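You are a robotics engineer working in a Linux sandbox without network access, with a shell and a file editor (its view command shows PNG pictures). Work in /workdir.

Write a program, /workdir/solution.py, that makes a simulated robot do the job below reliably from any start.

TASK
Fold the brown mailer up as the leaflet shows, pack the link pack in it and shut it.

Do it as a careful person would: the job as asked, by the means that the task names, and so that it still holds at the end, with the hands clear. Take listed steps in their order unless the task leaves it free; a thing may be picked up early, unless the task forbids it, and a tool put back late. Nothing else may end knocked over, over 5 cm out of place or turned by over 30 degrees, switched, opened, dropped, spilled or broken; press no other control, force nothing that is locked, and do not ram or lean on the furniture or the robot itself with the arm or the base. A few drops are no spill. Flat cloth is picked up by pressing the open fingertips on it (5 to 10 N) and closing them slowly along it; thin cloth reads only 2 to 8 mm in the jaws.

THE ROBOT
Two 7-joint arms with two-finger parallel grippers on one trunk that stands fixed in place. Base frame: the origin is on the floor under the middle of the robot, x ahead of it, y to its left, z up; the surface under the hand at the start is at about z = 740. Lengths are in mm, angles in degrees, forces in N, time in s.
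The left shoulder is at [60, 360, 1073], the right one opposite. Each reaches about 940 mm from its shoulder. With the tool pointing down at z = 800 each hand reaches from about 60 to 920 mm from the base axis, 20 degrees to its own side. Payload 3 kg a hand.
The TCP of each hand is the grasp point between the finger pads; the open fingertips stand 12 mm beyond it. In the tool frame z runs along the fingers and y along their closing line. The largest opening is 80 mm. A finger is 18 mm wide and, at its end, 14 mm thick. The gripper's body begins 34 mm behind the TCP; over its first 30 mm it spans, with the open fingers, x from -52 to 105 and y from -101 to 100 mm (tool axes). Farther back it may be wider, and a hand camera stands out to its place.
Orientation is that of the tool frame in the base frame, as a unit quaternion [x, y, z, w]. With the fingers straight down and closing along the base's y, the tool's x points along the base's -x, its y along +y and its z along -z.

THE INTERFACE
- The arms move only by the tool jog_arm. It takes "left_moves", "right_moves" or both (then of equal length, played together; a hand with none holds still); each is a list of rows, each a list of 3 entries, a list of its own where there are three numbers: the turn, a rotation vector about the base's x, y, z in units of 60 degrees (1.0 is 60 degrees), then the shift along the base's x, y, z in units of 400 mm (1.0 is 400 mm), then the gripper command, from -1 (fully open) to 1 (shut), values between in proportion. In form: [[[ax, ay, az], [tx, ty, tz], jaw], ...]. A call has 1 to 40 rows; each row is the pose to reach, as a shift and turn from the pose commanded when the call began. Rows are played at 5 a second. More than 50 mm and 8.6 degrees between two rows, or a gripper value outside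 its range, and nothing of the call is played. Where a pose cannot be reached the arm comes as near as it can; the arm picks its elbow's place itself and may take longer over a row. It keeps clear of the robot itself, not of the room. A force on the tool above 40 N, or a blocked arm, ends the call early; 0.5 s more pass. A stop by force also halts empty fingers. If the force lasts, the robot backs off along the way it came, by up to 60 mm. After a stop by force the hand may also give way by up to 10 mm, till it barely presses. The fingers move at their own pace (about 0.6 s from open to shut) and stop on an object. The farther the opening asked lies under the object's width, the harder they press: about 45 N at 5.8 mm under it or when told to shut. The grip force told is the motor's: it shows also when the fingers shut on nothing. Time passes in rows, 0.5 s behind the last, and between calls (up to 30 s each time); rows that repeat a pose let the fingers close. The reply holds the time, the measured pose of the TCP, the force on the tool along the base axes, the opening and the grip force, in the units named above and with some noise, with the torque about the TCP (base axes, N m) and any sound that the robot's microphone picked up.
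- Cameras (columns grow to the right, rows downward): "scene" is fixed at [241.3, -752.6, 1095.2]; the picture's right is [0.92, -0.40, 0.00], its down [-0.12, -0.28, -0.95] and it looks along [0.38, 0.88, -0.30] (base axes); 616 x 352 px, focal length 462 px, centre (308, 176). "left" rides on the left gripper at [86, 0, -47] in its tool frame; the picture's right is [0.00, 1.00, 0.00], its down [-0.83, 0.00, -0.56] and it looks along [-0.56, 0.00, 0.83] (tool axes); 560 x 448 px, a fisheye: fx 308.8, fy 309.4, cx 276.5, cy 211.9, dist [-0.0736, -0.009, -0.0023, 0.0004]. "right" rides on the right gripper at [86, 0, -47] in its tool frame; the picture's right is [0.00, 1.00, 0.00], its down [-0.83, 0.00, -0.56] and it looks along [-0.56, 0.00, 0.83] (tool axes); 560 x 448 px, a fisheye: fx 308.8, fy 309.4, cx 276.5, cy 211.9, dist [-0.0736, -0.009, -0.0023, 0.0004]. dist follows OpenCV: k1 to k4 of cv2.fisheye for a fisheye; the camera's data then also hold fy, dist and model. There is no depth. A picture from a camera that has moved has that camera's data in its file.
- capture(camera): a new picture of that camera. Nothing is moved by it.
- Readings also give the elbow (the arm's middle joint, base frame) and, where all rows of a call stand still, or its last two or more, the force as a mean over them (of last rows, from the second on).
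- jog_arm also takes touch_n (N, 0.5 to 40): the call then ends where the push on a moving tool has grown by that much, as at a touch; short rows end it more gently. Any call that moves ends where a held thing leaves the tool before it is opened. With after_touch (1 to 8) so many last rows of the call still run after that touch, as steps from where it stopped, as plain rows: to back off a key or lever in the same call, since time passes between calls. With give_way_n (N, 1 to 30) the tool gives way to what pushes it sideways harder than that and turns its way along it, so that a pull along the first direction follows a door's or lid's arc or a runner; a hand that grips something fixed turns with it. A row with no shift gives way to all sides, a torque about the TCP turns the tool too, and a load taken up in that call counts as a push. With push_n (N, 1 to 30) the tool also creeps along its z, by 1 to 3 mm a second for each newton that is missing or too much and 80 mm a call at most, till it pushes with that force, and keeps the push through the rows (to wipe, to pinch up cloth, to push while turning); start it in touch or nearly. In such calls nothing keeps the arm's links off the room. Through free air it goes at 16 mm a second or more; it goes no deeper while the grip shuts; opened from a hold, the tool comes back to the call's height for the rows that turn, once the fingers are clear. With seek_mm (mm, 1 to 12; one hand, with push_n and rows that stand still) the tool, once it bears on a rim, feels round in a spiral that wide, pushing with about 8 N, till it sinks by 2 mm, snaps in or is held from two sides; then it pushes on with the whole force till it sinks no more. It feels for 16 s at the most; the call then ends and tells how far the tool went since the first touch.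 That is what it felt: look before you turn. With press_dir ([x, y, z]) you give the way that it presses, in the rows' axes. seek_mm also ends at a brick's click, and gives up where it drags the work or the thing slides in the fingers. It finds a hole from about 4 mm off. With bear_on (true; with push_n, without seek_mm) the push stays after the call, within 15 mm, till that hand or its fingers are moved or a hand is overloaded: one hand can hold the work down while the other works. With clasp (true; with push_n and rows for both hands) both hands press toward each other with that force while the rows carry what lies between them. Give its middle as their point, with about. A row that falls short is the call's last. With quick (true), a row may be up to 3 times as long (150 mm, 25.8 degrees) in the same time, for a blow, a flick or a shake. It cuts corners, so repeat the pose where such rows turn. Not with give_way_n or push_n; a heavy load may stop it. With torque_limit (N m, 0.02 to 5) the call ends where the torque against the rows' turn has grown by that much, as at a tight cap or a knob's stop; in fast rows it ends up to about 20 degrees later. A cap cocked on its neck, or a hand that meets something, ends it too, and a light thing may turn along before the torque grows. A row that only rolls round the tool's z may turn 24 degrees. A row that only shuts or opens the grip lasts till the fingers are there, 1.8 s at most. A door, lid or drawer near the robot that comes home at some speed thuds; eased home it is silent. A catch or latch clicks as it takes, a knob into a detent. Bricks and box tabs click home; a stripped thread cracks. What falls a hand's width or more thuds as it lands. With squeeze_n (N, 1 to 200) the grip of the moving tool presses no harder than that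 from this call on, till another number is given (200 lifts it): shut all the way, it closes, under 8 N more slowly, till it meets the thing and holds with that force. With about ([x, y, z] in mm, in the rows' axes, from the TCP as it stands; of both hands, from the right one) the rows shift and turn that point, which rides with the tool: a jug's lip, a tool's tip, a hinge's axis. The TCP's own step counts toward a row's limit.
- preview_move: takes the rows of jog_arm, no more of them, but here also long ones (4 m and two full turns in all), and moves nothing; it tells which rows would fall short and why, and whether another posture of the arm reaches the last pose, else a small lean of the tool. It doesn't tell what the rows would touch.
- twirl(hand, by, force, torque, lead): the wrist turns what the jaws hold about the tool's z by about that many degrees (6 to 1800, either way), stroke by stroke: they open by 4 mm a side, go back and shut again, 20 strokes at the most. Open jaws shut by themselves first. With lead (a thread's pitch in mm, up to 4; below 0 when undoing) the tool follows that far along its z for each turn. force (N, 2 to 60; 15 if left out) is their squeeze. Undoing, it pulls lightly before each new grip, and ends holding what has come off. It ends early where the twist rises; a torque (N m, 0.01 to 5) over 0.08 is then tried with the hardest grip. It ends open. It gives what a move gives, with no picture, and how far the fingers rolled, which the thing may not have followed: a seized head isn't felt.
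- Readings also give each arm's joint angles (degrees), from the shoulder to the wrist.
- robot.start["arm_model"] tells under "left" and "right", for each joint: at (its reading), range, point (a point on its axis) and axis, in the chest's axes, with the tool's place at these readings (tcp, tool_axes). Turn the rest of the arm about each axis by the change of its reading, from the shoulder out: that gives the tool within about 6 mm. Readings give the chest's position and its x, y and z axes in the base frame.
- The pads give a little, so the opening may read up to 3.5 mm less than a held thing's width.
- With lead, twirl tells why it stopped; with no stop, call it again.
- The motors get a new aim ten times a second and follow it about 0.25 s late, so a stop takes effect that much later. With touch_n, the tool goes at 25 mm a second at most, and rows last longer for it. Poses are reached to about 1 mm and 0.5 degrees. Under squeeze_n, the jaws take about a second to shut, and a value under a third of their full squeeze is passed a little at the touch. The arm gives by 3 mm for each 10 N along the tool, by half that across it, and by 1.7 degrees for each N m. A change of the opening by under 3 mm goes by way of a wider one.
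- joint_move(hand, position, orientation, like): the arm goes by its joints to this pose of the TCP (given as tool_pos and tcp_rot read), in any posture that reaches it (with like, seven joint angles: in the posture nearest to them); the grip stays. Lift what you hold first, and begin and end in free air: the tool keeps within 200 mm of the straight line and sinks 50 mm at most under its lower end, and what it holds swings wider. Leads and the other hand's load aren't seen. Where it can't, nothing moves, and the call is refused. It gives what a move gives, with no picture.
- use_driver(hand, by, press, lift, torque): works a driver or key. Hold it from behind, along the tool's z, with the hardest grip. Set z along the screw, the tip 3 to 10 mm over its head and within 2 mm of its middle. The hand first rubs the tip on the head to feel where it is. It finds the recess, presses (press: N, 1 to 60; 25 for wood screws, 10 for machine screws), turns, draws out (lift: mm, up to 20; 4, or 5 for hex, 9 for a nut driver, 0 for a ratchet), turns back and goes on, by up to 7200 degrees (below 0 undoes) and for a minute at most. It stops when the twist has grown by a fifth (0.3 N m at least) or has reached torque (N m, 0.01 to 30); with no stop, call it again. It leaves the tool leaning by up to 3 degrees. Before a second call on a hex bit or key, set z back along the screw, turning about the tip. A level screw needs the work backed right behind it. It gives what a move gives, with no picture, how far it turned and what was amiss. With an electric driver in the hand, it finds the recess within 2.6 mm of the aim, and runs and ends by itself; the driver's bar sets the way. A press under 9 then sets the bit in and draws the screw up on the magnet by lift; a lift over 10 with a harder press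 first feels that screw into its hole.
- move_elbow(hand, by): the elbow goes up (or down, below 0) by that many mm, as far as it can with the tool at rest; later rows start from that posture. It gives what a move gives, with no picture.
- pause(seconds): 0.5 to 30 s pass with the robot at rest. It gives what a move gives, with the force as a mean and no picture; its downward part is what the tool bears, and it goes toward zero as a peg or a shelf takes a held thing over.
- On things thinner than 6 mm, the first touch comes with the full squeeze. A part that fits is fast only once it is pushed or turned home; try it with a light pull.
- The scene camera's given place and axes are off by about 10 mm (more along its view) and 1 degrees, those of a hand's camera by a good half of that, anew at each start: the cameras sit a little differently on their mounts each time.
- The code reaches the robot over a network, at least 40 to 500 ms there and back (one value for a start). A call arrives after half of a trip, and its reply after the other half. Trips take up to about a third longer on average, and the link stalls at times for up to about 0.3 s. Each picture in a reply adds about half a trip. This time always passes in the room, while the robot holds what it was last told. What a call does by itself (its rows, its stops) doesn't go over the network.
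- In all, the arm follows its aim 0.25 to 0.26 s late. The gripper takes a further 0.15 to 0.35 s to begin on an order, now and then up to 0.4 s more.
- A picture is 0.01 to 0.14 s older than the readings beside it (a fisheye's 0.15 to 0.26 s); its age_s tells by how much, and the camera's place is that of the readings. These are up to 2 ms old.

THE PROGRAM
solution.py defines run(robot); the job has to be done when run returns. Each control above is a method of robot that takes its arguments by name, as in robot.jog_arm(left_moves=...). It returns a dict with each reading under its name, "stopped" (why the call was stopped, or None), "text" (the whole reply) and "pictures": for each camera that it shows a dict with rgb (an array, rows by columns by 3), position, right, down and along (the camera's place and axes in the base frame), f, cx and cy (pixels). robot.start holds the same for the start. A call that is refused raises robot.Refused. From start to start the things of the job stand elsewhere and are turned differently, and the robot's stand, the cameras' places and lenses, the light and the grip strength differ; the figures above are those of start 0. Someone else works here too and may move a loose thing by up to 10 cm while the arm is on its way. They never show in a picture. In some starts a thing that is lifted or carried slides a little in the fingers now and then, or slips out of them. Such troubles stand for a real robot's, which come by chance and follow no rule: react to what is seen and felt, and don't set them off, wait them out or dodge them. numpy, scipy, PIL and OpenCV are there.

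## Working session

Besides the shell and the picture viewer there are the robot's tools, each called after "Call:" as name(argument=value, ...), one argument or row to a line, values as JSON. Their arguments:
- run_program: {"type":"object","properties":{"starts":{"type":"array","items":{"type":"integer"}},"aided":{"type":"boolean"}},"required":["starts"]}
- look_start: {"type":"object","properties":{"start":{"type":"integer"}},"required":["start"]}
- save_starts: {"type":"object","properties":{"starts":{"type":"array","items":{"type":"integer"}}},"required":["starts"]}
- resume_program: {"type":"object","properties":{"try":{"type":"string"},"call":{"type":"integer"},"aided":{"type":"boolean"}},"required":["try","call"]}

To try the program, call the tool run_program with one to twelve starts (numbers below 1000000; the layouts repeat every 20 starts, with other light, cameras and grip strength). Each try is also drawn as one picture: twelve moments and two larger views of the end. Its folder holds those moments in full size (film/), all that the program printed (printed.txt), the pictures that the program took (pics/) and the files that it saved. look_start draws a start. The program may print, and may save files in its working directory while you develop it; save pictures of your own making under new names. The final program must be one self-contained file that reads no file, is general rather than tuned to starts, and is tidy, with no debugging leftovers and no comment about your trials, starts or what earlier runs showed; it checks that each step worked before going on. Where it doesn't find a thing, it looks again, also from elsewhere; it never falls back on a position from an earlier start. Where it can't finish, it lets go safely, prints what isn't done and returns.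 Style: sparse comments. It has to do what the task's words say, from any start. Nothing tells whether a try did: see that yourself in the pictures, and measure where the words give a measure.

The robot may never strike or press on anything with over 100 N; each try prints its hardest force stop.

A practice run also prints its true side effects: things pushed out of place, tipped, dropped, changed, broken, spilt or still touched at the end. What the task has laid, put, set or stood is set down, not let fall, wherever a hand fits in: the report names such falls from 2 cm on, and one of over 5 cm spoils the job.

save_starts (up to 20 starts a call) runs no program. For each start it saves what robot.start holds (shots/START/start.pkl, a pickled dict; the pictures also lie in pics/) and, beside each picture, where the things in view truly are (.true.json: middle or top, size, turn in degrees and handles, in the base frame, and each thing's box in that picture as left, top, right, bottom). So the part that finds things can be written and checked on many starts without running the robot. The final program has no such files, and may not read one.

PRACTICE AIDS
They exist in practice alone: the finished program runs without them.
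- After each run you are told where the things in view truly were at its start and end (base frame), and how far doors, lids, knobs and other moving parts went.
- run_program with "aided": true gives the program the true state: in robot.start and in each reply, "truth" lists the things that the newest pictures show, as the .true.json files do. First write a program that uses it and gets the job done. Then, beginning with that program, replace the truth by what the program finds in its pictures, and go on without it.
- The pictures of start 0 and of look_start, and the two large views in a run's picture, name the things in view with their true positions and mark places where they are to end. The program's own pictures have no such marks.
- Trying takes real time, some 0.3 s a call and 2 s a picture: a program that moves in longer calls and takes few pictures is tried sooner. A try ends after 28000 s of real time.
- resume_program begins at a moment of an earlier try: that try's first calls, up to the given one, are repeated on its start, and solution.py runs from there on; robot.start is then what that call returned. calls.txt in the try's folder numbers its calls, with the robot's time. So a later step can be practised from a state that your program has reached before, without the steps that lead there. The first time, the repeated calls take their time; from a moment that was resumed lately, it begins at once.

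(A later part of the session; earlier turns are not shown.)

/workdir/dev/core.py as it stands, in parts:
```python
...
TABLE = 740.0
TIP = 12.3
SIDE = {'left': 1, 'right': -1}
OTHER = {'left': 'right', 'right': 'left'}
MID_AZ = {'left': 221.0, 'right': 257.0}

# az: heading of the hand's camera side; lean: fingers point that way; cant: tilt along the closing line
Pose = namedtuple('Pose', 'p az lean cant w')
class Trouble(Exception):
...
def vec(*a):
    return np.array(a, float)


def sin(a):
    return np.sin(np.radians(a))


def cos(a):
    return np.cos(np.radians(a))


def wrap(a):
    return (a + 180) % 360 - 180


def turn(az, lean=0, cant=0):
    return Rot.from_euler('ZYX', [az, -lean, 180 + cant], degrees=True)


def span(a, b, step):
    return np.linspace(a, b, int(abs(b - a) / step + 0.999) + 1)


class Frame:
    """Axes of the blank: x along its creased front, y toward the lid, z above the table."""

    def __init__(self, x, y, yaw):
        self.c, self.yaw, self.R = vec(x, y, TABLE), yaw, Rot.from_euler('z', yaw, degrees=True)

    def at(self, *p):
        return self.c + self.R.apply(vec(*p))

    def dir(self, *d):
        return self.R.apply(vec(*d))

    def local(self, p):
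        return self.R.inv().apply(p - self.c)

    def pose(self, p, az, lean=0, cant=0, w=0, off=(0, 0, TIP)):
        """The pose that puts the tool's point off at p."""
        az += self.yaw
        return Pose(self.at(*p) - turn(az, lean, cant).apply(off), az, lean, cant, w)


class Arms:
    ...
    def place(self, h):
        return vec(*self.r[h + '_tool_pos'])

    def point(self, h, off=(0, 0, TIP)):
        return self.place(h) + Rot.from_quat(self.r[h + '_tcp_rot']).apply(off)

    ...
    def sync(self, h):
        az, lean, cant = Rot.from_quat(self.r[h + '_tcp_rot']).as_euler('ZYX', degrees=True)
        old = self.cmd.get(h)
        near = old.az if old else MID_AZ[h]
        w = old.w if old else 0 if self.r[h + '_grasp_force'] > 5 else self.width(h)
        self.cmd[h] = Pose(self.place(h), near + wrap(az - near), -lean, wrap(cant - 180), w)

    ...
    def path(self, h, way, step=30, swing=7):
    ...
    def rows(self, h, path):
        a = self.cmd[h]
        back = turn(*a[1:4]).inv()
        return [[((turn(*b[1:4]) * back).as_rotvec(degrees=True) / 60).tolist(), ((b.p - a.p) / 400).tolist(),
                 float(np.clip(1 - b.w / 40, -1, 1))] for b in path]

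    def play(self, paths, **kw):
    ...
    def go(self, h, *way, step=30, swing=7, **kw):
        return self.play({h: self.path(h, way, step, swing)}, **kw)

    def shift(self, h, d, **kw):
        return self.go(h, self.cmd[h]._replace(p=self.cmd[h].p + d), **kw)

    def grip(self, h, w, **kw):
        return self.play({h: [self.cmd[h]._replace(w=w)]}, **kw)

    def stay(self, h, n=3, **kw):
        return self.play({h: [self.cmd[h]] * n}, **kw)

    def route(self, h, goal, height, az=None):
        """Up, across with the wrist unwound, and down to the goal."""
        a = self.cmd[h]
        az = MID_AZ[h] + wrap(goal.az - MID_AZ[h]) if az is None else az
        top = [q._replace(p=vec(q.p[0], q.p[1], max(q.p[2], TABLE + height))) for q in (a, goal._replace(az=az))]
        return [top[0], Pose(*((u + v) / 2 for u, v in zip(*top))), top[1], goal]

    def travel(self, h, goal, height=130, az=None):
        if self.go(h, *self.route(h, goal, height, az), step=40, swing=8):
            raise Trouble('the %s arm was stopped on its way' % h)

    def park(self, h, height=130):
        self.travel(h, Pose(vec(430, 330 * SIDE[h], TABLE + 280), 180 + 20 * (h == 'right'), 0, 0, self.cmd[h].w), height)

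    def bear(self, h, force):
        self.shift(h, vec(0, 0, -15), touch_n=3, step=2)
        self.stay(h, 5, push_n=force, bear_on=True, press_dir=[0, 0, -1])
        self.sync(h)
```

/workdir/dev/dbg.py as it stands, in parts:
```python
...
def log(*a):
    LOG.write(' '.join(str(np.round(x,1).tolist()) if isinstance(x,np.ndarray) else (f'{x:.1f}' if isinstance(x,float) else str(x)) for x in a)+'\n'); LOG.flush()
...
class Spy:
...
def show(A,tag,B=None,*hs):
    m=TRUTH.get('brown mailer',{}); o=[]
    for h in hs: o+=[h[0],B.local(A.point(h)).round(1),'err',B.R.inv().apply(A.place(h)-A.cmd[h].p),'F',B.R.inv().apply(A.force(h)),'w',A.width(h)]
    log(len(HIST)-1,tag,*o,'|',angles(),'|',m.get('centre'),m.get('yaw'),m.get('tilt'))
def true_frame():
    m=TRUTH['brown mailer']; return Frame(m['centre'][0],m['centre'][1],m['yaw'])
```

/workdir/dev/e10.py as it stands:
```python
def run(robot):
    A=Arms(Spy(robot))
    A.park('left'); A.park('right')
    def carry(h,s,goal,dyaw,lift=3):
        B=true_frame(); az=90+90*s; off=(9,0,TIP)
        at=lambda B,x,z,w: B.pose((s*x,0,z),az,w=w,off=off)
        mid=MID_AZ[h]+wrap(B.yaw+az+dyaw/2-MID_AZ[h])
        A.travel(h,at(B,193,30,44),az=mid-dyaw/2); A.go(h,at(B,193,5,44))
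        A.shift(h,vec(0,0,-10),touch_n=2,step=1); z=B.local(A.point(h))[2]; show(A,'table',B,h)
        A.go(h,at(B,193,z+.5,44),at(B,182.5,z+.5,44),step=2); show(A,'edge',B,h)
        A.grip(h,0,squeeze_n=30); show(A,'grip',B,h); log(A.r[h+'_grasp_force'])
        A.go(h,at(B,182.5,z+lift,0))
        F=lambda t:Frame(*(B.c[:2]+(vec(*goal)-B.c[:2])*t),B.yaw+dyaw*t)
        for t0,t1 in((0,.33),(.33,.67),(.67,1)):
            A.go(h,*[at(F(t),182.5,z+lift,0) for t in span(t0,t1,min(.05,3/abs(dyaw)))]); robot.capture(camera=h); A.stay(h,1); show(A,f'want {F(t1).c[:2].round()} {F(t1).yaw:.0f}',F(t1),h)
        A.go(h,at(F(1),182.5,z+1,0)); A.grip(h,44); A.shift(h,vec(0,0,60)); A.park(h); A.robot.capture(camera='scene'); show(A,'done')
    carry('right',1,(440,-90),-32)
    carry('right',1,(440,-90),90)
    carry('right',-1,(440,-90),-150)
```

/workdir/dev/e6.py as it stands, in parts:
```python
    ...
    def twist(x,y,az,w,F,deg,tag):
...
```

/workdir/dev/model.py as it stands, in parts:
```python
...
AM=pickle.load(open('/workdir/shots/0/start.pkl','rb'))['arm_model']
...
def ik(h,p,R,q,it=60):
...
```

Call:
run_program(
  starts=[16],
  aided=true,
)

```text
start 16: the program ran to its end; ended at 32 s after 114 calls; force stops 0; side effects: none; picture: runs/021_start16/film.png
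truly, at the start (base frame, mm): brown mailer middle [464.0, -106.0, 741.0], turned -148.0 degrees; link pack middle [446.0, 184.0, 755.0], turned -1.0 degrees; brown mailer inside top [466.0, -109.0, 743.0], turned -148.0 degrees; brown mailer right lid wing middle [468.0, -281.0, 741.0], turned to 0.0 degrees (shut 90.0, open 0.0); brown mailer tuck flap middle [580.0, -293.0, 741.0], turned to -0.0 degrees (shut 90.0, open 0.0); brown mailer lid middle [543.0, -233.0, 741.0], turned to -0.0 degrees (shut 90.0, open 0.0); brown mailer right back ear middle [416.0, -222.0, 741.0], turned to 0.0 degrees (shut 90.0, open 0.0); brown mailer back wall middle [504.0, -170.0, 741.0], turned to -0.0 degrees (shut 90.0, open 0.0); brown mailer left lid wing middle [619.0, -187.0, 741.0], turned to 0.0 degrees (shut 90.0, open 0.0); brown mailer right outer wall middle [373.0, -162.0, 741.0], turned to -0.0 degrees (shut 90.0, open 0.0); brown mailer right wall top middle [350.0, -177.0, 741.0], turned to -0.0 degrees (shut 90.0, open 0.0); brown mailer left back ear middle [590.0, -115.0, 741.0], turned to 0.0 degrees (shut 90.0, open 0.0); brown mailer right inner wall middle [327.0, -191.0, 741.0], turned to 0.0 degrees (shut 90.0, open 0.0); brown mailer left front ear middle [512.0, 11.0, 741.0], turned to -0.0 degrees (shut 90.0, open 0.0); brown mailer left outer wall middle [556.0, -49.0, 741.0], turned to -0.0 degrees (shut 90.0, open 0.0); brown mailer right front ear middle [339.0, -96.0, 741.0], turned to -0.0 degrees (shut 90.0, open 0.0)
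truly, at the end (base frame, mm): brown mailer middle [464.0, -106.0, 741.0], turned -148.0 degrees; link pack middle [446.0, 184.0, 755.0], turned -1.0 degrees; brown mailer inside top [466.0, -109.0, 743.0], turned -148.0 degrees; brown mailer right lid wing middle [468.0, -281.0, 741.0], turned to 0.0 degrees (shut 90.0, open 0.0); brown mailer right back ear middle [416.0, -222.0, 741.0], turned to 0.0 degrees (shut 90.0, open 0.0); brown mailer lid middle [543.0, -233.0, 741.0], turned to -0.0 degrees (shut 90.0, open 0.0); brown mailer tuck flap middle [580.0, -293.0, 741.0], turned to -0.0 degrees (shut 90.0, open 0.0); brown mailer right wall top middle [350.0, -177.0, 741.0], turned to -0.0 degrees (shut 90.0, open 0.0); brown mailer right inner wall middle [327.0, -191.0, 741.0], turned to 0.0 degrees (shut 90.0, open 0.0); brown mailer back wall middle [504.0, -170.0, 741.0], turned to -0.0 degrees (shut 90.0, open 0.0); brown mailer right outer wall middle [373.0, -162.0, 741.0], turned to -0.0 degrees (shut 90.0, open 0.0); brown mailer left lid wing middle [619.0, -187.0, 741.0], turned to 0.0 degrees (shut 90.0, open 0.0); brown mailer right front ear middle [339.0, -96.0, 741.0], turned to -0.0 degrees (shut 90.0, open 0.0); brown mailer left back ear middle [590.0, -115.0, 741.0], turned to 0.0 degrees (shut 90.0, open 0.0); brown mailer front wall middle [425.0, -42.0, 741.0], turned to 0.0 degrees (shut 90.0, open 0.0); brown mailer left outer wall middle [556.0, -49.0, 741.0], turned to -0.0 degrees (shut 90.0, open 0.0)
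truly, parts that move: brown mailer right lid wing turns from 90 (shut) to 0 (open) degrees: 0 at the start, 0 to 0 on the way, 0 at the end; brown mailer tuck flap turns from 90 (shut) to 0 (open) degrees: -0 at the start, -0 to -0 on the way, -0 at the end; brown mailer lid turns from 90 (shut) to 0 (open) degrees: -0 at the start, -0 to -0 on the way, -0 at the end; brown mailer right back ear turns from 90 (shut) to 0 (open) degrees: 0 at the start, 0 to 0 on the way, 0 at the end; brown mailer back wall turns from 90 (shut) to 0 (open) degrees: -0 at the start, -0 to -0 on the way, -0 at the end; brown mailer left lid wing turns from 90 (shut) to 0 (open) degrees: 0 at the start, 0 to 0 on the way, 0 at the end; brown mailer right outer wall turns from 90 (shut) to 0 (open) degrees: -0 at the start, -0 to -0 on the way, -0 at the end; brown mailer right wall top turns from 90 (shut) to 0 (open) degrees: -0 at the start, -0 to -0 on the way, -0 at the end
```

```bash
cd /workdir; ./lg | cut -c1-700
```

```text
left 300 XXX..
left hand would fall short: row 3, 4 (row 3: joint 2, 4 at its end (1 is at the shoulder); short by 33.0 mm and 0.0 degrees; another posture of the arm reaches the last pose)
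left 200 XX...
left 100 .....
left 0 .....
left -150 .....
left hand would fall short: row 3, 4 (row 3: joint 7 at its end (1 is at the shoulder); short by 39.0 mm and 25.0 degrees; another posture of the arm reaches the last pose)
left  -120 0 20 40 60 80 100 120 140 160 180 200 220 240 260 280 300
right 300 XXX..
right hand would fall short: row 3, 4 (row 3: joint 2, 4 at its end (1 is at the shoulder); short by 34.0 mm and 2.0 degrees; another posture of the arm reaches the last pose)
right 200 XX...
right 100 .....
right 0 .....
right -150 .....
every row is in reach
right  -120 -60 -40 60 80 100 120 140 160 180 200 220 240 260 280 300 320 340 360 420 460 480
```

```bash
cd /workdir
python3 - <<'E'
s=open('/workdir/dev/core.py').read()
s=s.replace("MID_AZ = {'left': 221.0, 'right': 257.0}\n","")
s=s.replace('''class Frame:''','''def reach(h, p):
    return p[:2] - vec(60, 360 * SIDE[h])


def easy_az(h, p):
    """The heading that leaves the last wrist joint in the middle of its range."""
    x, y = reach(h, p)
    return np.degrees(np.arctan2(y, x)) + 180 - 45 * SIDE[h]


class Frame:''')
s=s.replace("near = old.az if old else MID_AZ[h]","near = old.az if old else 180")
s=s.replace('''        back = turn(*a[1:4]).inv()
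        return [[((turn(*b[1:4]) * back).as_rotvec(degrees=True) / 60).tolist(), ((b.p - a.p) / 400).tolist(),
                 float(np.clip(1 - b.w / 40, -1, 1))] for b in path]
''','''        back, last, out = turn(*a[1:4]).inv(), np.zeros(3), []
        for b in path:
            v = (turn(*b[1:4]) * back).as_rotvec(degrees=True)
            last = min(v, v * (1 - 360 / max(np.linalg.norm(v), 1e-6)), key=lambda u: np.linalg.norm(u - last))
            out.append([(last / 60).tolist(), ((b.p - a.p) / 400).tolist(), float(np.clip(1 - b.w / 40, -1, 1))])
        return out
''')
s=s.replace('''        az = MID_AZ[h] + wrap(goal.az - MID_AZ[h]) if az is None else az
''','''        if az is None:
            mid = easy_az(h, goal.p) + SIDE[h] * 30
            az = mid + wrap(goal.az - mid)
''')
s=s.replace("180 + 20 * (h == 'right'), 0, 0","180, 0, 0")
s=s.replace('''            raise Trouble('the %s arm was stopped on its way' % h)
''','''            raise Trouble('the %s arm was stopped on its way' % h)
        if np.linalg.norm(self.place(h) - goal.p) > 6:
            raise Trouble('the %s arm does not reach' % h)
''')
open('/workdir/dev/core.py','w').write(s)
s=open('/workdir/dev/e10.py').read()
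s=s.replace("mid=MID_AZ[h]+wrap(B.yaw+az+dyaw/2-MID_AZ[h])","e=easy_az(h,B.c); mid=e+wrap(B.yaw+az+dyaw/2-e)")
s=s.replace("""    carry('right',1,(440,-90),-32)
    carry('right',1,(440,-90),90)
    carry('right',-1,(440,-90),-150)
""","""    carry('left',1,(470,-90),-32)
    carry('left',1,(470,-90),90)
    carry('left',1,(470,-90),-150)
""")
open('/workdir/dev/e10.py','w').write(s)
E
./mk core dbg e10; python3 - <<'E'
import sys; sys.path.insert(0,'/workdir/dev')
from model import *
exec(open('/workdir/dev/core.py').read())
print(np.round(AM['left']['axis'],2).tolist(),np.round(AM['right']['axis'],2).tolist())
for y in (60,-30):
  for t in (0,20,45,70):
    q=np.array([6.4,-27.3,-1.8,154.4,-1,52.9,5.5])
    for k in np.linspace(0,1,25): q,n=ik('left',vec(430,330,1020)*(1-k)+k*vec(450,y,780),turn(180+90*k,t*k),q)
    print(y,t,q.round(0),round(n,3))
E
```

```text
[[0.0, 0.0, -1.0], [0.13, 0.99, 0.0], [-0.09, 0.01, -1.0], [0.22, 0.98, -0.01], [-0.87, 0.2, 0.45], [0.23, 0.97, 0.0], [0.0, 0.0, 1.0]] [[0.0, 0.0, 1.0], [-0.14, 0.99, 0.0], [-0.05, -0.01, 1.0], [-0.22, 0.97, -0.0], [0.86, 0.19, -0.47], [-0.22, 0.98, 0.0], [0.0, 0.0, -1.0]]
60 0 [ 50.  25. -10. 137.  14.  19. 118.] 0.0
60 20 [ 15.  27.  24. 139.  51.   7.  75.] 0.0
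60 45 [ 12.  27.  19. 136.  98.  31.  24.] 0.0
60 70 [  5.  34.  14. 135. 102.  60.  10.] 0.0
-30 0 [ 66.  32. -19. 125.  23.  26. 119.] 0.0
-30 20 [ 28.  31.  18. 130.  41.   8.  93.] 0.0
-30 45 [ 16.  34.  26. 126. 102.  22.  27.] 0.0
-30 70 [ 11.  38.  20. 128. 110.  53.  10.] 0.0
```

Call:
run_program(
  starts=[16],
  aided=true,
)

```text
start 16: the program crashed; ended at 67 s after 41 calls; force stops 0; side effects: none; picture: runs/022_start16/film.png
truly, at the start (base frame, mm): brown mailer middle [464.0, -106.0, 741.0], turned -148.0 degrees; link pack middle [446.0, 184.0, 755.0], turned -1.0 degrees; brown mailer inside top [466.0, -109.0, 743.0], turned -148.0 degrees; brown mailer right lid wing middle [468.0, -281.0, 741.0], turned to 0.0 degrees (shut 90.0, open 0.0); brown mailer tuck flap middle [580.0, -293.0, 741.0], turned to -0.0 degrees (shut 90.0, open 0.0); brown mailer lid middle [543.0, -233.0, 741.0], turned to -0.0 degrees (shut 90.0, open 0.0); brown mailer right back ear middle [416.0, -222.0, 741.0], turned to 0.0 degrees (shut 90.0, open 0.0); brown mailer back wall middle [504.0, -170.0, 741.0], turned to -0.0 degrees (shut 90.0, open 0.0); brown mailer left lid wing middle [619.0, -187.0, 741.0], turned to 0.0 degrees (shut 90.0, open 0.0); brown mailer right outer wall middle [373.0, -162.0, 741.0], turned to -0.0 degrees (shut 90.0, open 0.0); brown mailer right wall top middle [350.0, -177.0, 741.0], turned to -0.0 degrees (shut 90.0, open 0.0); brown mailer left back ear middle [590.0, -115.0, 741.0], turned to 0.0 degrees (shut 90.0, open 0.0); brown mailer right inner wall middle [327.0, -191.0, 741.0], turned to 0.0 degrees (shut 90.0, open 0.0); brown mailer left front ear middle [512.0, 11.0, 741.0], turned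 to -0.0 degrees (shut 90.0, open 0.0); brown mailer left outer wall middle [556.0, -49.0, 741.0], turned to -0.0 degrees (shut 90.0, open 0.0); brown mailer right front ear middle [339.0, -96.0, 741.0], turned to -0.0 degrees (shut 90.0, open 0.0)
truly, at the end (base frame, mm): brown mailer middle [478.0, -100.0, 742.0], turned -149.0 degrees; link pack middle [446.0, 184.0, 755.0], turned -1.0 degrees; brown mailer inside top [480.0, -104.0, 743.0], turned -149.0 degrees; brown mailer right back ear middle [429.0, -216.0, 742.0], turned to 0.0 degrees (shut 90.0, open 0.0); brown mailer right inner wall middle [340.0, -183.0, 742.0], turned to -0.0 degrees (shut 90.0, open 0.0); brown mailer right wall top middle [362.0, -169.0, 742.0], turned to -0.0 degrees (shut 90.0, open 0.0); brown mailer right lid wing middle [479.0, -275.0, 742.0], turned to 0.0 degrees (shut 90.0, open 0.0); brown mailer right outer wall middle [386.0, -155.0, 742.0], turned to 0.0 degrees (shut 90.0, open 0.0); brown mailer back wall middle [517.0, -165.0, 742.0], turned to 0.0 degrees (shut 90.0, open 0.0); brown mailer lid middle [555.0, -229.0, 742.0], turned to 0.0 degrees (shut 90.0, open 0.0); brown mailer tuck flap middle [590.0, -289.0, 742.0], turned to 0.0 degrees (shut 90.0, open 0.0); brown mailer front wall middle [440.0, -36.0, 742.0], turned to 0.0 degrees (shut 90.0, open 0.0); brown mailer left lid wing middle [632.0, -184.0, 742.0], turned to 0.0 degrees (shut 90.0, open 0.0); brown mailer left back ear middle [604.0, -112.0, 742.0], turned to 0.0 degrees (shut 90.0, open 0.0); brown mailer left outer wall middle [571.0, -45.0, 742.0], turned to 0.0 degrees (shut 90.0, open 0.0); brown mailer left wall top middle [594.0, -31.0, 742.0], turned to -0.0 degrees (shut 90.0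, open 0.0)
truly, parts that move: brown mailer right lid wing turns from 90 (shut) to 0 (open) degrees: 0 at the start, 0 to 0 on the way, 0 at the end; brown mailer tuck flap turns from 90 (shut) to 0 (open) degrees: -0 at the start, -0 to -0 on the way, 0 at the end; brown mailer lid turns from 90 (shut) to 0 (open) degrees: -0 at the start, -0 to -0 on the way, 0 at the end; brown mailer right back ear turns from 90 (shut) to 0 (open) degrees: 0 at the start, 0 to 0 on the way, 0 at the end; brown mailer back wall turns from 90 (shut) to 0 (open) degrees: -0 at the start, -0 to 0.1 on the way, 0 at the end; brown mailer left lid wing turns from 90 (shut) to 0 (open) degrees: 0 at the start, 0 to 0 on the way, 0 at the end; brown mailer right outer wall turns from 90 (shut) to 0 (open) degrees: -0 at the start, -0 to 0.1 on the way, 0 at the end; brown mailer right wall top turns from 90 (shut) to 0 (open) degrees: -0 at the start, -0 to -0 on the way, -0 at the end
Traceback (most recent call last):
  File "solution.py", line 214, in run
    carry('left',1,(470,-90),90)
    ~~~~~^^^^^^^^^^^^^^^^^^^^^^^
  File "solution.py", line 212, in carry
    A.go(h,at(F(1),182.5,z+1,0)); A.grip(h,44); A.shift(h,vec(0,0,60)); A.park(h); A.robot.capture(camera='scene'); show(A,'done')
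                                                                        ~~~~~~^^^
  File "solution.py", line 163, in park
    self.travel(h, Pose(vec(430, 330 * SIDE[h], TABLE + 280), 180, 0, 0, self.cmd[h].w), height)
    ~~~~~~~~~~~^^^^^^^^^^^^^^^^^^^^^^^^^^^^^^^^^^^^^^^^^^^^^^^^^^^^^^^^^^^^^^^^^^^^^^^^^^^^^^^^^
  File "solution.py", line 160, in travel
    raise Trouble('the %s arm does not reach' % h)
<run_path>.Trouble: the left arm does not reach
```

```bash
cd /workdir; ./lg | cut -c1-300
```

```text
5 table l [201.4, 0.4, 0.0] err [0.0, 0.0, 0.0] F [0.5, 0.5, 1.6] w 43.8 |  | [464.0, -106.0, 741.0] -148.0 0
6 edge l [192.8, -0.3, 0.1] err [1.2, -0.4, -0.4] F [-0.5, -0.8, 0.6] w 43.8 |  | [464.0, -106.0, 741.0] -148.0 0
7 grip l [192.9, -0.4, 0.1] err [1.3, -0.4, -0.4] F [-0.0, -0.2, -0.3] w 0.0 |  | [469.0, -104.0, 741.0] -149.0 0
24.3
10 want [ 466. -101.] -159 l [193.4, -0.5, 3.9] err [1.9, -0.5, 0.9] F [-1.2, 0.7, 0.7] w 0.0 |  | [469.0, -104.0, 742.0] -149.0 0
12 want [468. -95.] -169 l [191.9, -0.0, 3.5] err [0.4, -0.0, 0.5] F [0.7, 0.2, -1.1] w 0.0 |  | [469.0, -104.0, 742.0] -149.0 0
14 want [470. -90.] -180 l [192.5, 0.3, 3.5] err [1.0, 0.3, 0.5] F [0.2, -0.4, 0.3] w 0.0 |  | [469.0, -104.0, 742.0] -149.0 0
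19 done |  | [469.0, -104.0, 742.0] -149.0 0
22 table l [202.0, 0.0, 0.2] err [0.0, 0.0, 0.0] F [-0.1, -0.0, 0.2] w 44.5 |  | [469.0, -104.0, 742.0] -149.0 0
23 edge l [191.2, -0.3, 0.6] err [-0.3, -0.3, -0.1] F [0.2, -0.6, -0.1] w 44.5 |  | [471.0, -103.0, 742.0] -149.0 0
24 grip l [191.4, -0.4, 0.4] err [-0.2, -0.4, -0.3] F [0.0, -0.4, -1.0] w 0.2 |  | [477.0, -101.0, 742.0] -149.0 0
22.4
27 want [469. -99.] -119 l [191.2, -0.7, 3.6] err [-0.3, -0.6, 0.4] F [0.3, 0.1, -0.2] w 0.2 |  | [478.0, -100.0, 742.0] -149.0 0
29 want [470. -95.] -89 l [170.3, -94.9, 3.6] err [-21.2, -94.9, 0.4] F [0.2, 0.1, -0.7] w 0.2 |  | [478.0, -100.0, 742.0] -149.0 0
31 want [470. -90.] -59 l [104.7, -169.4, 3.6] err [-86.8, -169.4, 0.4] F [-0.1, -0.5, -0.1] w 0.2 |  | [478.0, -100.0, 742.0] -149.0 0
```

```bash
cd /workdir; cat > dev/e10.py <<'E'
def run(robot):
    A=Arms(Spy(robot))
    A.park('left'); A.park('right'); h='left'; s=1; az=180; off=(9,0,TIP)
    at=lambda B,x,z,w,l=0: B.pose((s*x,0,z),az,l,w=w,off=off)
    for mode in range(3):
        B=true_frame()
        A.travel(h,at(B,193,30,30),30); A.go(h,at(B,193,5,30))
        A.shift(h,vec(0,0,-10),touch_n=2,step=1); z=B.local(A.point(h))[2]; show(A,'table',B,h)
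        A.go(h,at(B,193,z+.2,30),at(B,181,z+.2,30),step=2); show(A,'edge',B,h)
        if mode==0:
            for w in (24,20,16.5,13,9):
                A.grip(h,w); A.stay(h,2); show(A,f'grip {w} {A.r[h+"_grasp_force"]}',B,h)
        if mode==1:
            A.grip(h,0,squeeze_n=4); A.stay(h,2); show(A,f'grip {A.r[h+"_grasp_force"]}',B,h)
            A.shift(h,B.dir(15,0,3),step=3); show(A,'pull',B,h)
        if mode==2:
            A.grip(h,22,squeeze_n=200); A.grip(h,15); show(A,f'grip {A.r[h+"_grasp_force"]}',B,h)
            A.shift(h,B.dir(15,0,3),step=3); show(A,'pull',B,h)
        A.grip(h,30); A.shift(h,vec(0,0,30))
    B=true_frame(); A.go(h,at(B,215,15,80)); A.robot.capture(camera=h)
E
./mk core dbg e10
```

```text
(no output)
```

Call:
run_program(
  starts=[16],
  aided=true,
)

```text
start 16: the program ran to its end; ended at 64 s after 38 calls; force stops 0; side effects: none; picture: runs/023_start16/film.png
truly, at the start (base frame, mm): brown mailer middle [464.0, -106.0, 741.0], turned -148.0 degrees; link pack middle [446.0, 184.0, 755.0], turned -1.0 degrees; brown mailer inside top [466.0, -109.0, 743.0], turned -148.0 degrees; brown mailer right lid wing middle [468.0, -281.0, 741.0], turned to 0.0 degrees (shut 90.0, open 0.0); brown mailer tuck flap middle [580.0, -293.0, 741.0], turned to -0.0 degrees (shut 90.0, open 0.0); brown mailer lid middle [543.0, -233.0, 741.0], turned to -0.0 degrees (shut 90.0, open 0.0); brown mailer right back ear middle [416.0, -222.0, 741.0], turned to 0.0 degrees (shut 90.0, open 0.0); brown mailer back wall middle [504.0, -170.0, 741.0], turned to -0.0 degrees (shut 90.0, open 0.0); brown mailer left lid wing middle [619.0, -187.0, 741.0], turned to 0.0 degrees (shut 90.0, open 0.0); brown mailer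 right outer wall middle [373.0, -162.0, 741.0], turned to -0.0 degrees (shut 90.0, open 0.0); brown mailer right wall top middle [350.0, -177.0, 741.0], turned to -0.0 degrees (shut 90.0, open 0.0); brown mailer left back ear middle [590.0, -115.0, 741.0], turned to 0.0 degrees (shut 90.0, open 0.0); brown mailer right inner wall middle [327.0, -191.0, 741.0], turned to 0.0 degrees (shut 90.0, open 0.0); brown mailer left front ear middle [512.0, 11.0, 741.0], turned to -0.0 degrees (shut 90.0, open 0.0); brown mailer left outer wall middle [556.0, -49.0, 741.0], turned to -0.0 degrees (shut 90.0, open 0.0); brown mailer right front ear middle [339.0, -96.0, 741.0], turned to -0.0 degrees (shut 90.0, open 0.0)
truly, at the end (base frame, mm): brown mailer middle [483.0, -99.0, 742.0], turned -150.0 degrees; link pack middle [446.0, 184.0, 755.0], turned -1.0 degrees; brown mailer inside top [485.0, -102.0, 743.0], turned -150.0 degrees; brown mailer right inner wall middle [343.0, -179.0, 742.0], turned to -0.0 degrees (shut 90.0, open 0.0); brown mailer right wall top middle [366.0, -166.0, 742.0], turned to -0.0 degrees (shut 90.0, open 0.0); brown mailer right outer wall middle [390.0, -152.0, 742.0], turned to 0.0 degrees (shut 90.0, open 0.0); brown mailer right front ear middle [357.0, -86.0, 742.0], turned to 0.0 degrees (shut 90.0, open 0.0); brown mailer right back ear middle [432.0, -214.0, 742.0], turned to 0.0 degrees (shut 90.0, open 0.0); brown mailer right lid wing middle [481.0, -273.0, 742.0], turned to 0.0 degrees (shut 90.0, open 0.0); brown mailer front wall middle [445.0, -33.0, 742.0], turned to 0.0 degrees (shut 90.0, open 0.0); brown mailer back wall middle [521.0, -164.0, 741.0], turned to -0.0 degrees (shut 90.0, open 0.0); brown mailer lid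 middle [558.0, -228.0, 742.0], turned to 0.0 degrees (shut 90.0, open 0.0); brown mailer tuck flap middle [593.0, -289.0, 742.0], turned to -0.0 degrees (shut 90.0, open 0.0); brown mailer left outer wall middle [576.0, -45.0, 742.0], turned to 0.0 degrees (shut 90.0, open 0.0); brown mailer left front ear middle [534.0, 17.0, 742.0], turned to 0.0 degrees (shut 90.0, open 0.0); brown mailer left back ear middle [608.0, -111.0, 742.0], turned to 0.0 degrees (shut 90.0, open 0.0)
truly, parts that move: brown mailer right lid wing turns from 90 (shut) to 0 (open) degrees: 0 at the start, 0 to 0 on the way, 0 at the end; brown mailer tuck flap turns from 90 (shut) to 0 (open) degrees: -0 at the start, -0 to -0 on the way, -0 at the end; brown mailer lid turns from 90 (shut) to 0 (open) degrees: -0 at the start, -0 to -0 on the way, 0 at the end; brown mailer right back ear turns from 90 (shut) to 0 (open) degrees: 0 at the start, 0 to 0 on the way, 0 at the end; brown mailer back wall turns from 90 (shut) to 0 (open) degrees: -0 at the start, -0 to -0 on the way, -0 at the end; brown mailer left lid wing turns from 90 (shut) to 0 (open) degrees: 0 at the start, 0 to 0 on the way, 0 at the end; brown mailer right outer wall turns from 90 (shut) to 0 (open) degrees: -0 at the start, -0 to -0 on the way, 0 at the end; brown mailer right wall top turns from 90 (shut) to 0 (open) degrees: -0 at the start, -0 to -0 on the way, -0 at the end
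```

```bash
cd /workdir; ./lg | cut -c1-300; ./mont - 'pics/*left*' 1 1.6 '-1:' '(100,0,460,300)'
```

```text
5 table l [202.0, 0.7, 0.0] err [0.0, 0.0, 0.0] F [0.2, 0.6, 1.7] w 29.8 |  | [464.0, -106.0, 741.0] -148.0 0
6 edge l [189.9, -0.2, 0.2] err [-0.1, -0.3, -0.0] F [-0.3, -0.8, 0.7] w 29.8 |  | [467.0, -104.0, 742.0] -148.0 0
8 grip 24 0.0 l [190.4, -1.1, 0.0] err [0.5, -1.1, -0.2] F [-0.4, -0.1, 0.5] w 24.3 |  | [467.0, -104.0, 742.0] -148.0 0
10 grip 20 0.0 l [190.3, -1.0, 0.0] err [0.4, -1.0, -0.2] F [-0.3, -0.4, -0.1] w 20.0 |  | [467.0, -104.0, 742.0] -148.0 0
12 grip 16.5 0.4 l [190.5, -1.0, 0.1] err [0.5, -1.0, -0.1] F [0.3, 0.8, -0.5] w 16.1 |  | [469.0, -104.0, 742.0] -149.0 0
14 grip 13 0.0 l [190.4, -1.1, 0.1] err [0.5, -1.1, -0.1] F [-0.2, 0.2, 0.3] w 12.2 |  | [469.0, -104.0, 741.0] -149.0 0
16 grip 9 0.1 l [190.5, -1.0, 0.1] err [0.5, -1.0, -0.1] F [-0.7, -0.6, -0.5] w 9.4 |  | [469.0, -104.0, 741.0] -149.0 0
21 table l [201.8, -0.3, 0.2] err [0.0, 0.0, 0.0] F [-0.3, 0.1, -0.2] w 30.1 |  | [469.0, -104.0, 741.0] -149.0 0
22 edge l [189.8, -0.5, 0.3] err [-0.2, -0.5, -0.1] F [0.9, -1.0, -0.6] w 30.1 |  | [472.0, -102.0, 741.0] -149.0 0
24 grip 2.3 l [189.7, -0.5, 0.3] err [-0.3, -0.5, -0.1] F [-0.5, 0.4, 0.6] w 0.1 |  | [475.0, -101.0, 742.0] -149.0 0
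25 pull l [205.7, -1.1, 2.4] err [0.7, -1.1, -1.0] F [-0.2, 0.8, 0.3] w 0.1 |  | [475.0, -101.0, 742.0] -149.0 0
30 table l [202.1, -0.0, 0.1] err [0.0, 0.0, 0.0] F [-1.1, -0.1, 0.4] w 29.9 |  | [475.0, -101.0, 742.0] -149.0 0
31 edge l [190.2, -0.6, 0.3] err [0.2, -0.5, -0.0] F [-0.1, -0.3, -0.2] w 29.9 |  | [478.0, -100.0, 742.0] -150.0 0
33 grip 0.1 l [190.1, -0.5, 0.2] err [0.1, -0.5, -0.1] F [-0.2, 0.1, 0.7] w 15.2 |  | [483.0, -99.0, 742.0] -150.0 0
34 pull l [205.3, -1.0, 3.8] err [0.2, -0.9, 0.5] F [1.0, -0.5, -0.7] w 15.2 |  | [483.0, -99.0, 742.0] -150.0 0
/workdir/runs/023_start16 1
```

View /workdir/dev/t.png

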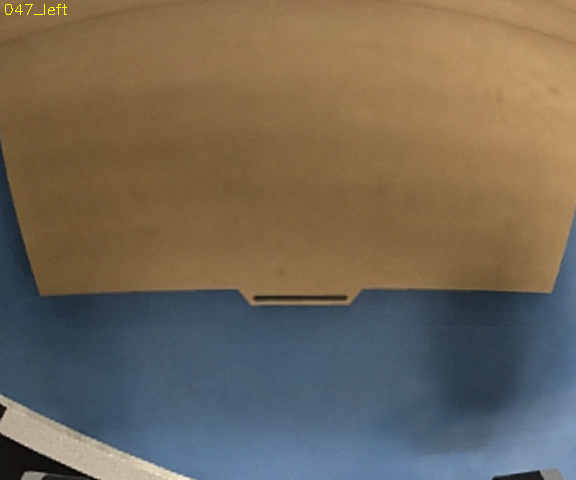

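```bash
cd /workdir
cat > lg <<'E'
#!/bin/sh
for d in $(ls -d /workdir/runs/*|tail -${1:-1}); do [ -n "$1" ] && echo "== $(basename $d)"; cut -c1-260 $d/log.txt | grep -E "${2:-.}"; done
E
python3 - <<'E'
s=open('/workdir/dev/core.py').read()
a=s.index("    def route("); b=s.index("    def travel(")
s=s[:a]+'''    def route(self, h, goal, height, az=None):
        """Up, across with the wrist unwound, and down to the goal."""
        a = self.cmd[h]
        if az is None:
            az = goal.az + wound(h, goal) - twist(h, goal)
        u, v = [q._replace(p=vec(q.p[0], q.p[1], max(q.p[2], TABLE + height))) for q in (a, goal._replace(az=az))]
        return [Pose(*(i + (j - i) * k for i, j in zip(u, v))) for k in (0, 0.25, 0.5, 0.75, 1)] + [goal._replace(az=az)]

    def can(self, ways):
        """Whether the arms reach these ways, taken one after the other."""
        rows, before, n = {}, 0, sum(map(len, ways.values()))
        for h, way in ways.items():
            rows[h + '_moves'] = self.rows(h, ([self.cmd[h]] * before + way + way[-1:] * n)[:n])
            before += len(way)
        try:
            return 'fall short' not in self.robot.preview_move(**rows)['text']
        except self.robot.Refused:
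            return False

'''+s[b:]
a=s.index("def easy_az("); b=s.index("class Frame")
s=s[:a]+'''def twist(h, q):
    """About how far the last wrist joint stands from the middle of its range."""
    x, y = reach(h, q.p)
    heading = q.az - np.degrees(np.arctan2(y, x))
    return heading - 180 + 45 * SIDE[h] + 1.6 * np.clip(q.lean, -45, 45) * sin(heading)


def wound(h, q):
    return twist(h, q) - 360 * round(twist(h, q) / 360)


'''+s[b:]
open('/workdir/dev/core.py','w').write(s)
E
cat > dev/s1.py <<'E'
def wall_point(a, r, s=-1):
    """y and z of a point on the outside of the front (s=-1) or back wall, raised by a."""
    return s * (51.5 + r * cos(a) + 1.5 * sin(a)), 1.5 + r * sin(a) - 1.5 * cos(a)


def front_poses(B, x, k):
    """Holder, lifter and pusher for the front wall; k is 1 with the lifter's camera over the blank."""
    edge, lean = (9 * k, 0, TIP), 42 if k > 0 else -20
    hold = B.pose((-x, 22, 10), -90, 42, w=80, off=(-9, 0, TIP))

    def lift(y, z):
        return B.pose((x, y, z), 90 * k, -k, off=edge)

    def push(a):
        if a < 90 - abs(lean):
            return B.pose((x, *wall_point(a, 48)), 90 * k, lean, off=(9 * k, 0, TIP - 13))
        return B.pose((x, *wall_point(a, 35)), 90 * k, lean, off=edge)
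    return hold, lift, push


def raise_front(A, B):
    plans = []
    for h in SIDE:
        for x in (25, -25):
            for k in (1, -1):
                hold, lift, push = front_poses(B, x, k)
                apart = (lift(-100, 0).p - hold.p)[1] * SIDE[h]
                strain = max(abs(wound(h, lift(-100, 0))), abs(wound(h, push(140))), abs(wound(OTHER[h], hold)), 100)
                plans.append((strain - apart, h, x, k))
    for _, h, x, k in sorted(plans):
        g, (hold, lift, push) = OTHER[h], front_poses(B, x, k)
        way = A.route(h, lift(-125, 40), 130)
        way += [q._replace(az=way[-1].az) for q in (lift(-100, 0), lift(-70, 40), push(30), push(90), push(150))]
        ok = A.can({g: A.route(g, hold, 130), h: way})
        log('plan', round(_), h, x, k, ok)
        if ok:
            break
    else:
        raise Trouble('the front wall is out of reach')
    A.travel(g, hold)
    A.bear(g, 28); show(A,'hold',B,g)
    A.travel(h, lift(-125, 40))
    A.go(h, lift(-105, 5))
    A.shift(h, vec(0, 0, -10), touch_n=2, step=1)
    z = max(-0.5, B.local(A.point(h, (9 * k, 0, TIP)))[2]); show(A,'table',B,h)
    A.go(h, *[lift(-43.5 - 48 * cos(a), z + 48 * sin(a)) for a in (0, 0, 0, *range(1, 21), *range(22, 31, 2), 35, 40, 45, 50, 55)], step=3)
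    show(A,'lifted',B,h)
    A.shift(h, B.dir(0, -35, 0), step=6)
    start = push(25)
    A.go(h, start._replace(p=start.p + B.dir(0, -15, 0)), start, *map(push, span(30, 120, 5))); show(A,'120',B,h)
    A.go(h, *map(push, span(123, 152, 3))); A.stay(h); show(A,'over',B,h)
    A.go(h, *map(push, span(140, 70, 10)))
    A.park(h)
    A.shift(g, vec(0, 0, 20), step=5)
    A.park(g); show(A,'front done')


def pinch_pose(B, x, az, w=0, tilt=8, lean=0):
    """Fingers astride the front wall, which leans out by tilt."""
    return B.pose((x, -51.5 - 20 * sin(tilt), 1.5 + 20 * cos(tilt)), az, lean, tilt * cos(az), w)


def carry(A, B, stations, h='right'):
    """Takes the blank by its front wall and slides it through the stations (x, y, yaw)."""
    frames, last = [B], vec(*B.c[:2], B.yaw)
    for s in stations:
        s = vec(s[0], s[1], last[2] + wrap(s[2] - last[2]))
        n = int(max(np.linalg.norm((s - last)[:2]) / 20, abs(s[2] - last[2]) / 5)) + 1
        frames += [Frame(*(last + (s - last) * i / n)) for i in range(1, n + 1)]
        last = s
    plans = []
    for az in (180, 0):
        way = [pinch_pose(F, -40, az) for F in frames]
        mid = way[len(way) // 2]
        way = [q._replace(az=q.az + wound(h, mid) - twist(h, mid)) for q in way]
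        plans.append((max(abs(twist(h, q)) for q in way) - 0.2 * az, way))
    way = min(plans, key=lambda p: p[0])[1]
    A.travel(h, way[0]._replace(w=40), 130, way[0].az)
    A.grip(h, 0, squeeze_n=30); show(A,'pinch',B,h)
    A.go(h, *way); show(A,'carried',frames[-1],h)
    return frames[-1]


def let_go(A, h, w=40, up=60):
    A.grip(h, w)
    A.shift(h, vec(0, 0, up))
E
cat > dev/e12.py <<'E'
def run(robot):
    A=Arms(Spy(robot)); A.park('left'); A.park('right')
    raise_front(A,true_frame())
    A.robot.capture(camera='scene'); B=true_frame()
    carry(A,B,[(B.c[0],-90,B.yaw),(B.c[0],-90,180)]); let_go(A,'right'); A.park('right'); A.robot.capture(camera='scene'); show(A,'end')
E
./mk core dbg s1 e12; python3 - <<'E'
import sys; sys.path.insert(0,'/workdir/dev')
from model import *
exec(open('/workdir/dev/core.py').read())
for h in SIDE:
  for l in (0,42,-20):
    o=[]
    for az in range(-90,451,45):
        q=np.array([6.4,-27.3,-1.8,154.4,-1,52.9,5.5]); P=Pose(vec(450,0,780),az,l,0,0)
        for k in np.linspace(0,1,20): q,n=ik(h,vec(430,330*SIDE[h],1020)*(1-k)+k*P.p,turn(180+(az-180)*k,l*k),q,15)
        o.append(f'{az}:{(q[6]+45)*SIDE[h]:.0f}/{twist(h,P):.0f}' if n<.01 else '-')
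    print(h,l,*o)
E
```

```text
left 0 -90:-157/-182 -45:-127/-137 0:-83/-92 45:-38/-47 90:7/-2 135:52/43 180:98/88 225:140/133 270:164/178 - - - -
left 42 -90:-51/-232 -45:7/-140 0:13/-47 45:13/20 90:27/47 135:49/45 180:72/42 225:84/66 270:74/128 315:71/220 360:138/313 - -
left -20 -90:-157/-159 -45:-136/-136 0:-109/-114 45:-81/-79 90:-43/-26 135:65/41 180:149/109 225:164/165 270:164/201 - - - -
right 0 - - - - 90:-164/-178 135:-140/-133 180:-98/-88 225:-52/-43 270:-7/2 315:38/47 360:83/92 405:127/137 450:157/182
right 42 - - 0:-138/-313 45:-71/-220 90:-74/-128 135:-84/-66 180:-72/-42 225:-49/-45 270:-27/-47 315:-13/-20 360:-13/47 405:-7/140 450:51/232
right -20 - - - - 90:-164/-201 135:-164/-165 180:-149/-109 225:-65/-41 270:43/26 315:81/79 360:109/114 405:136/136 450:157/159
```

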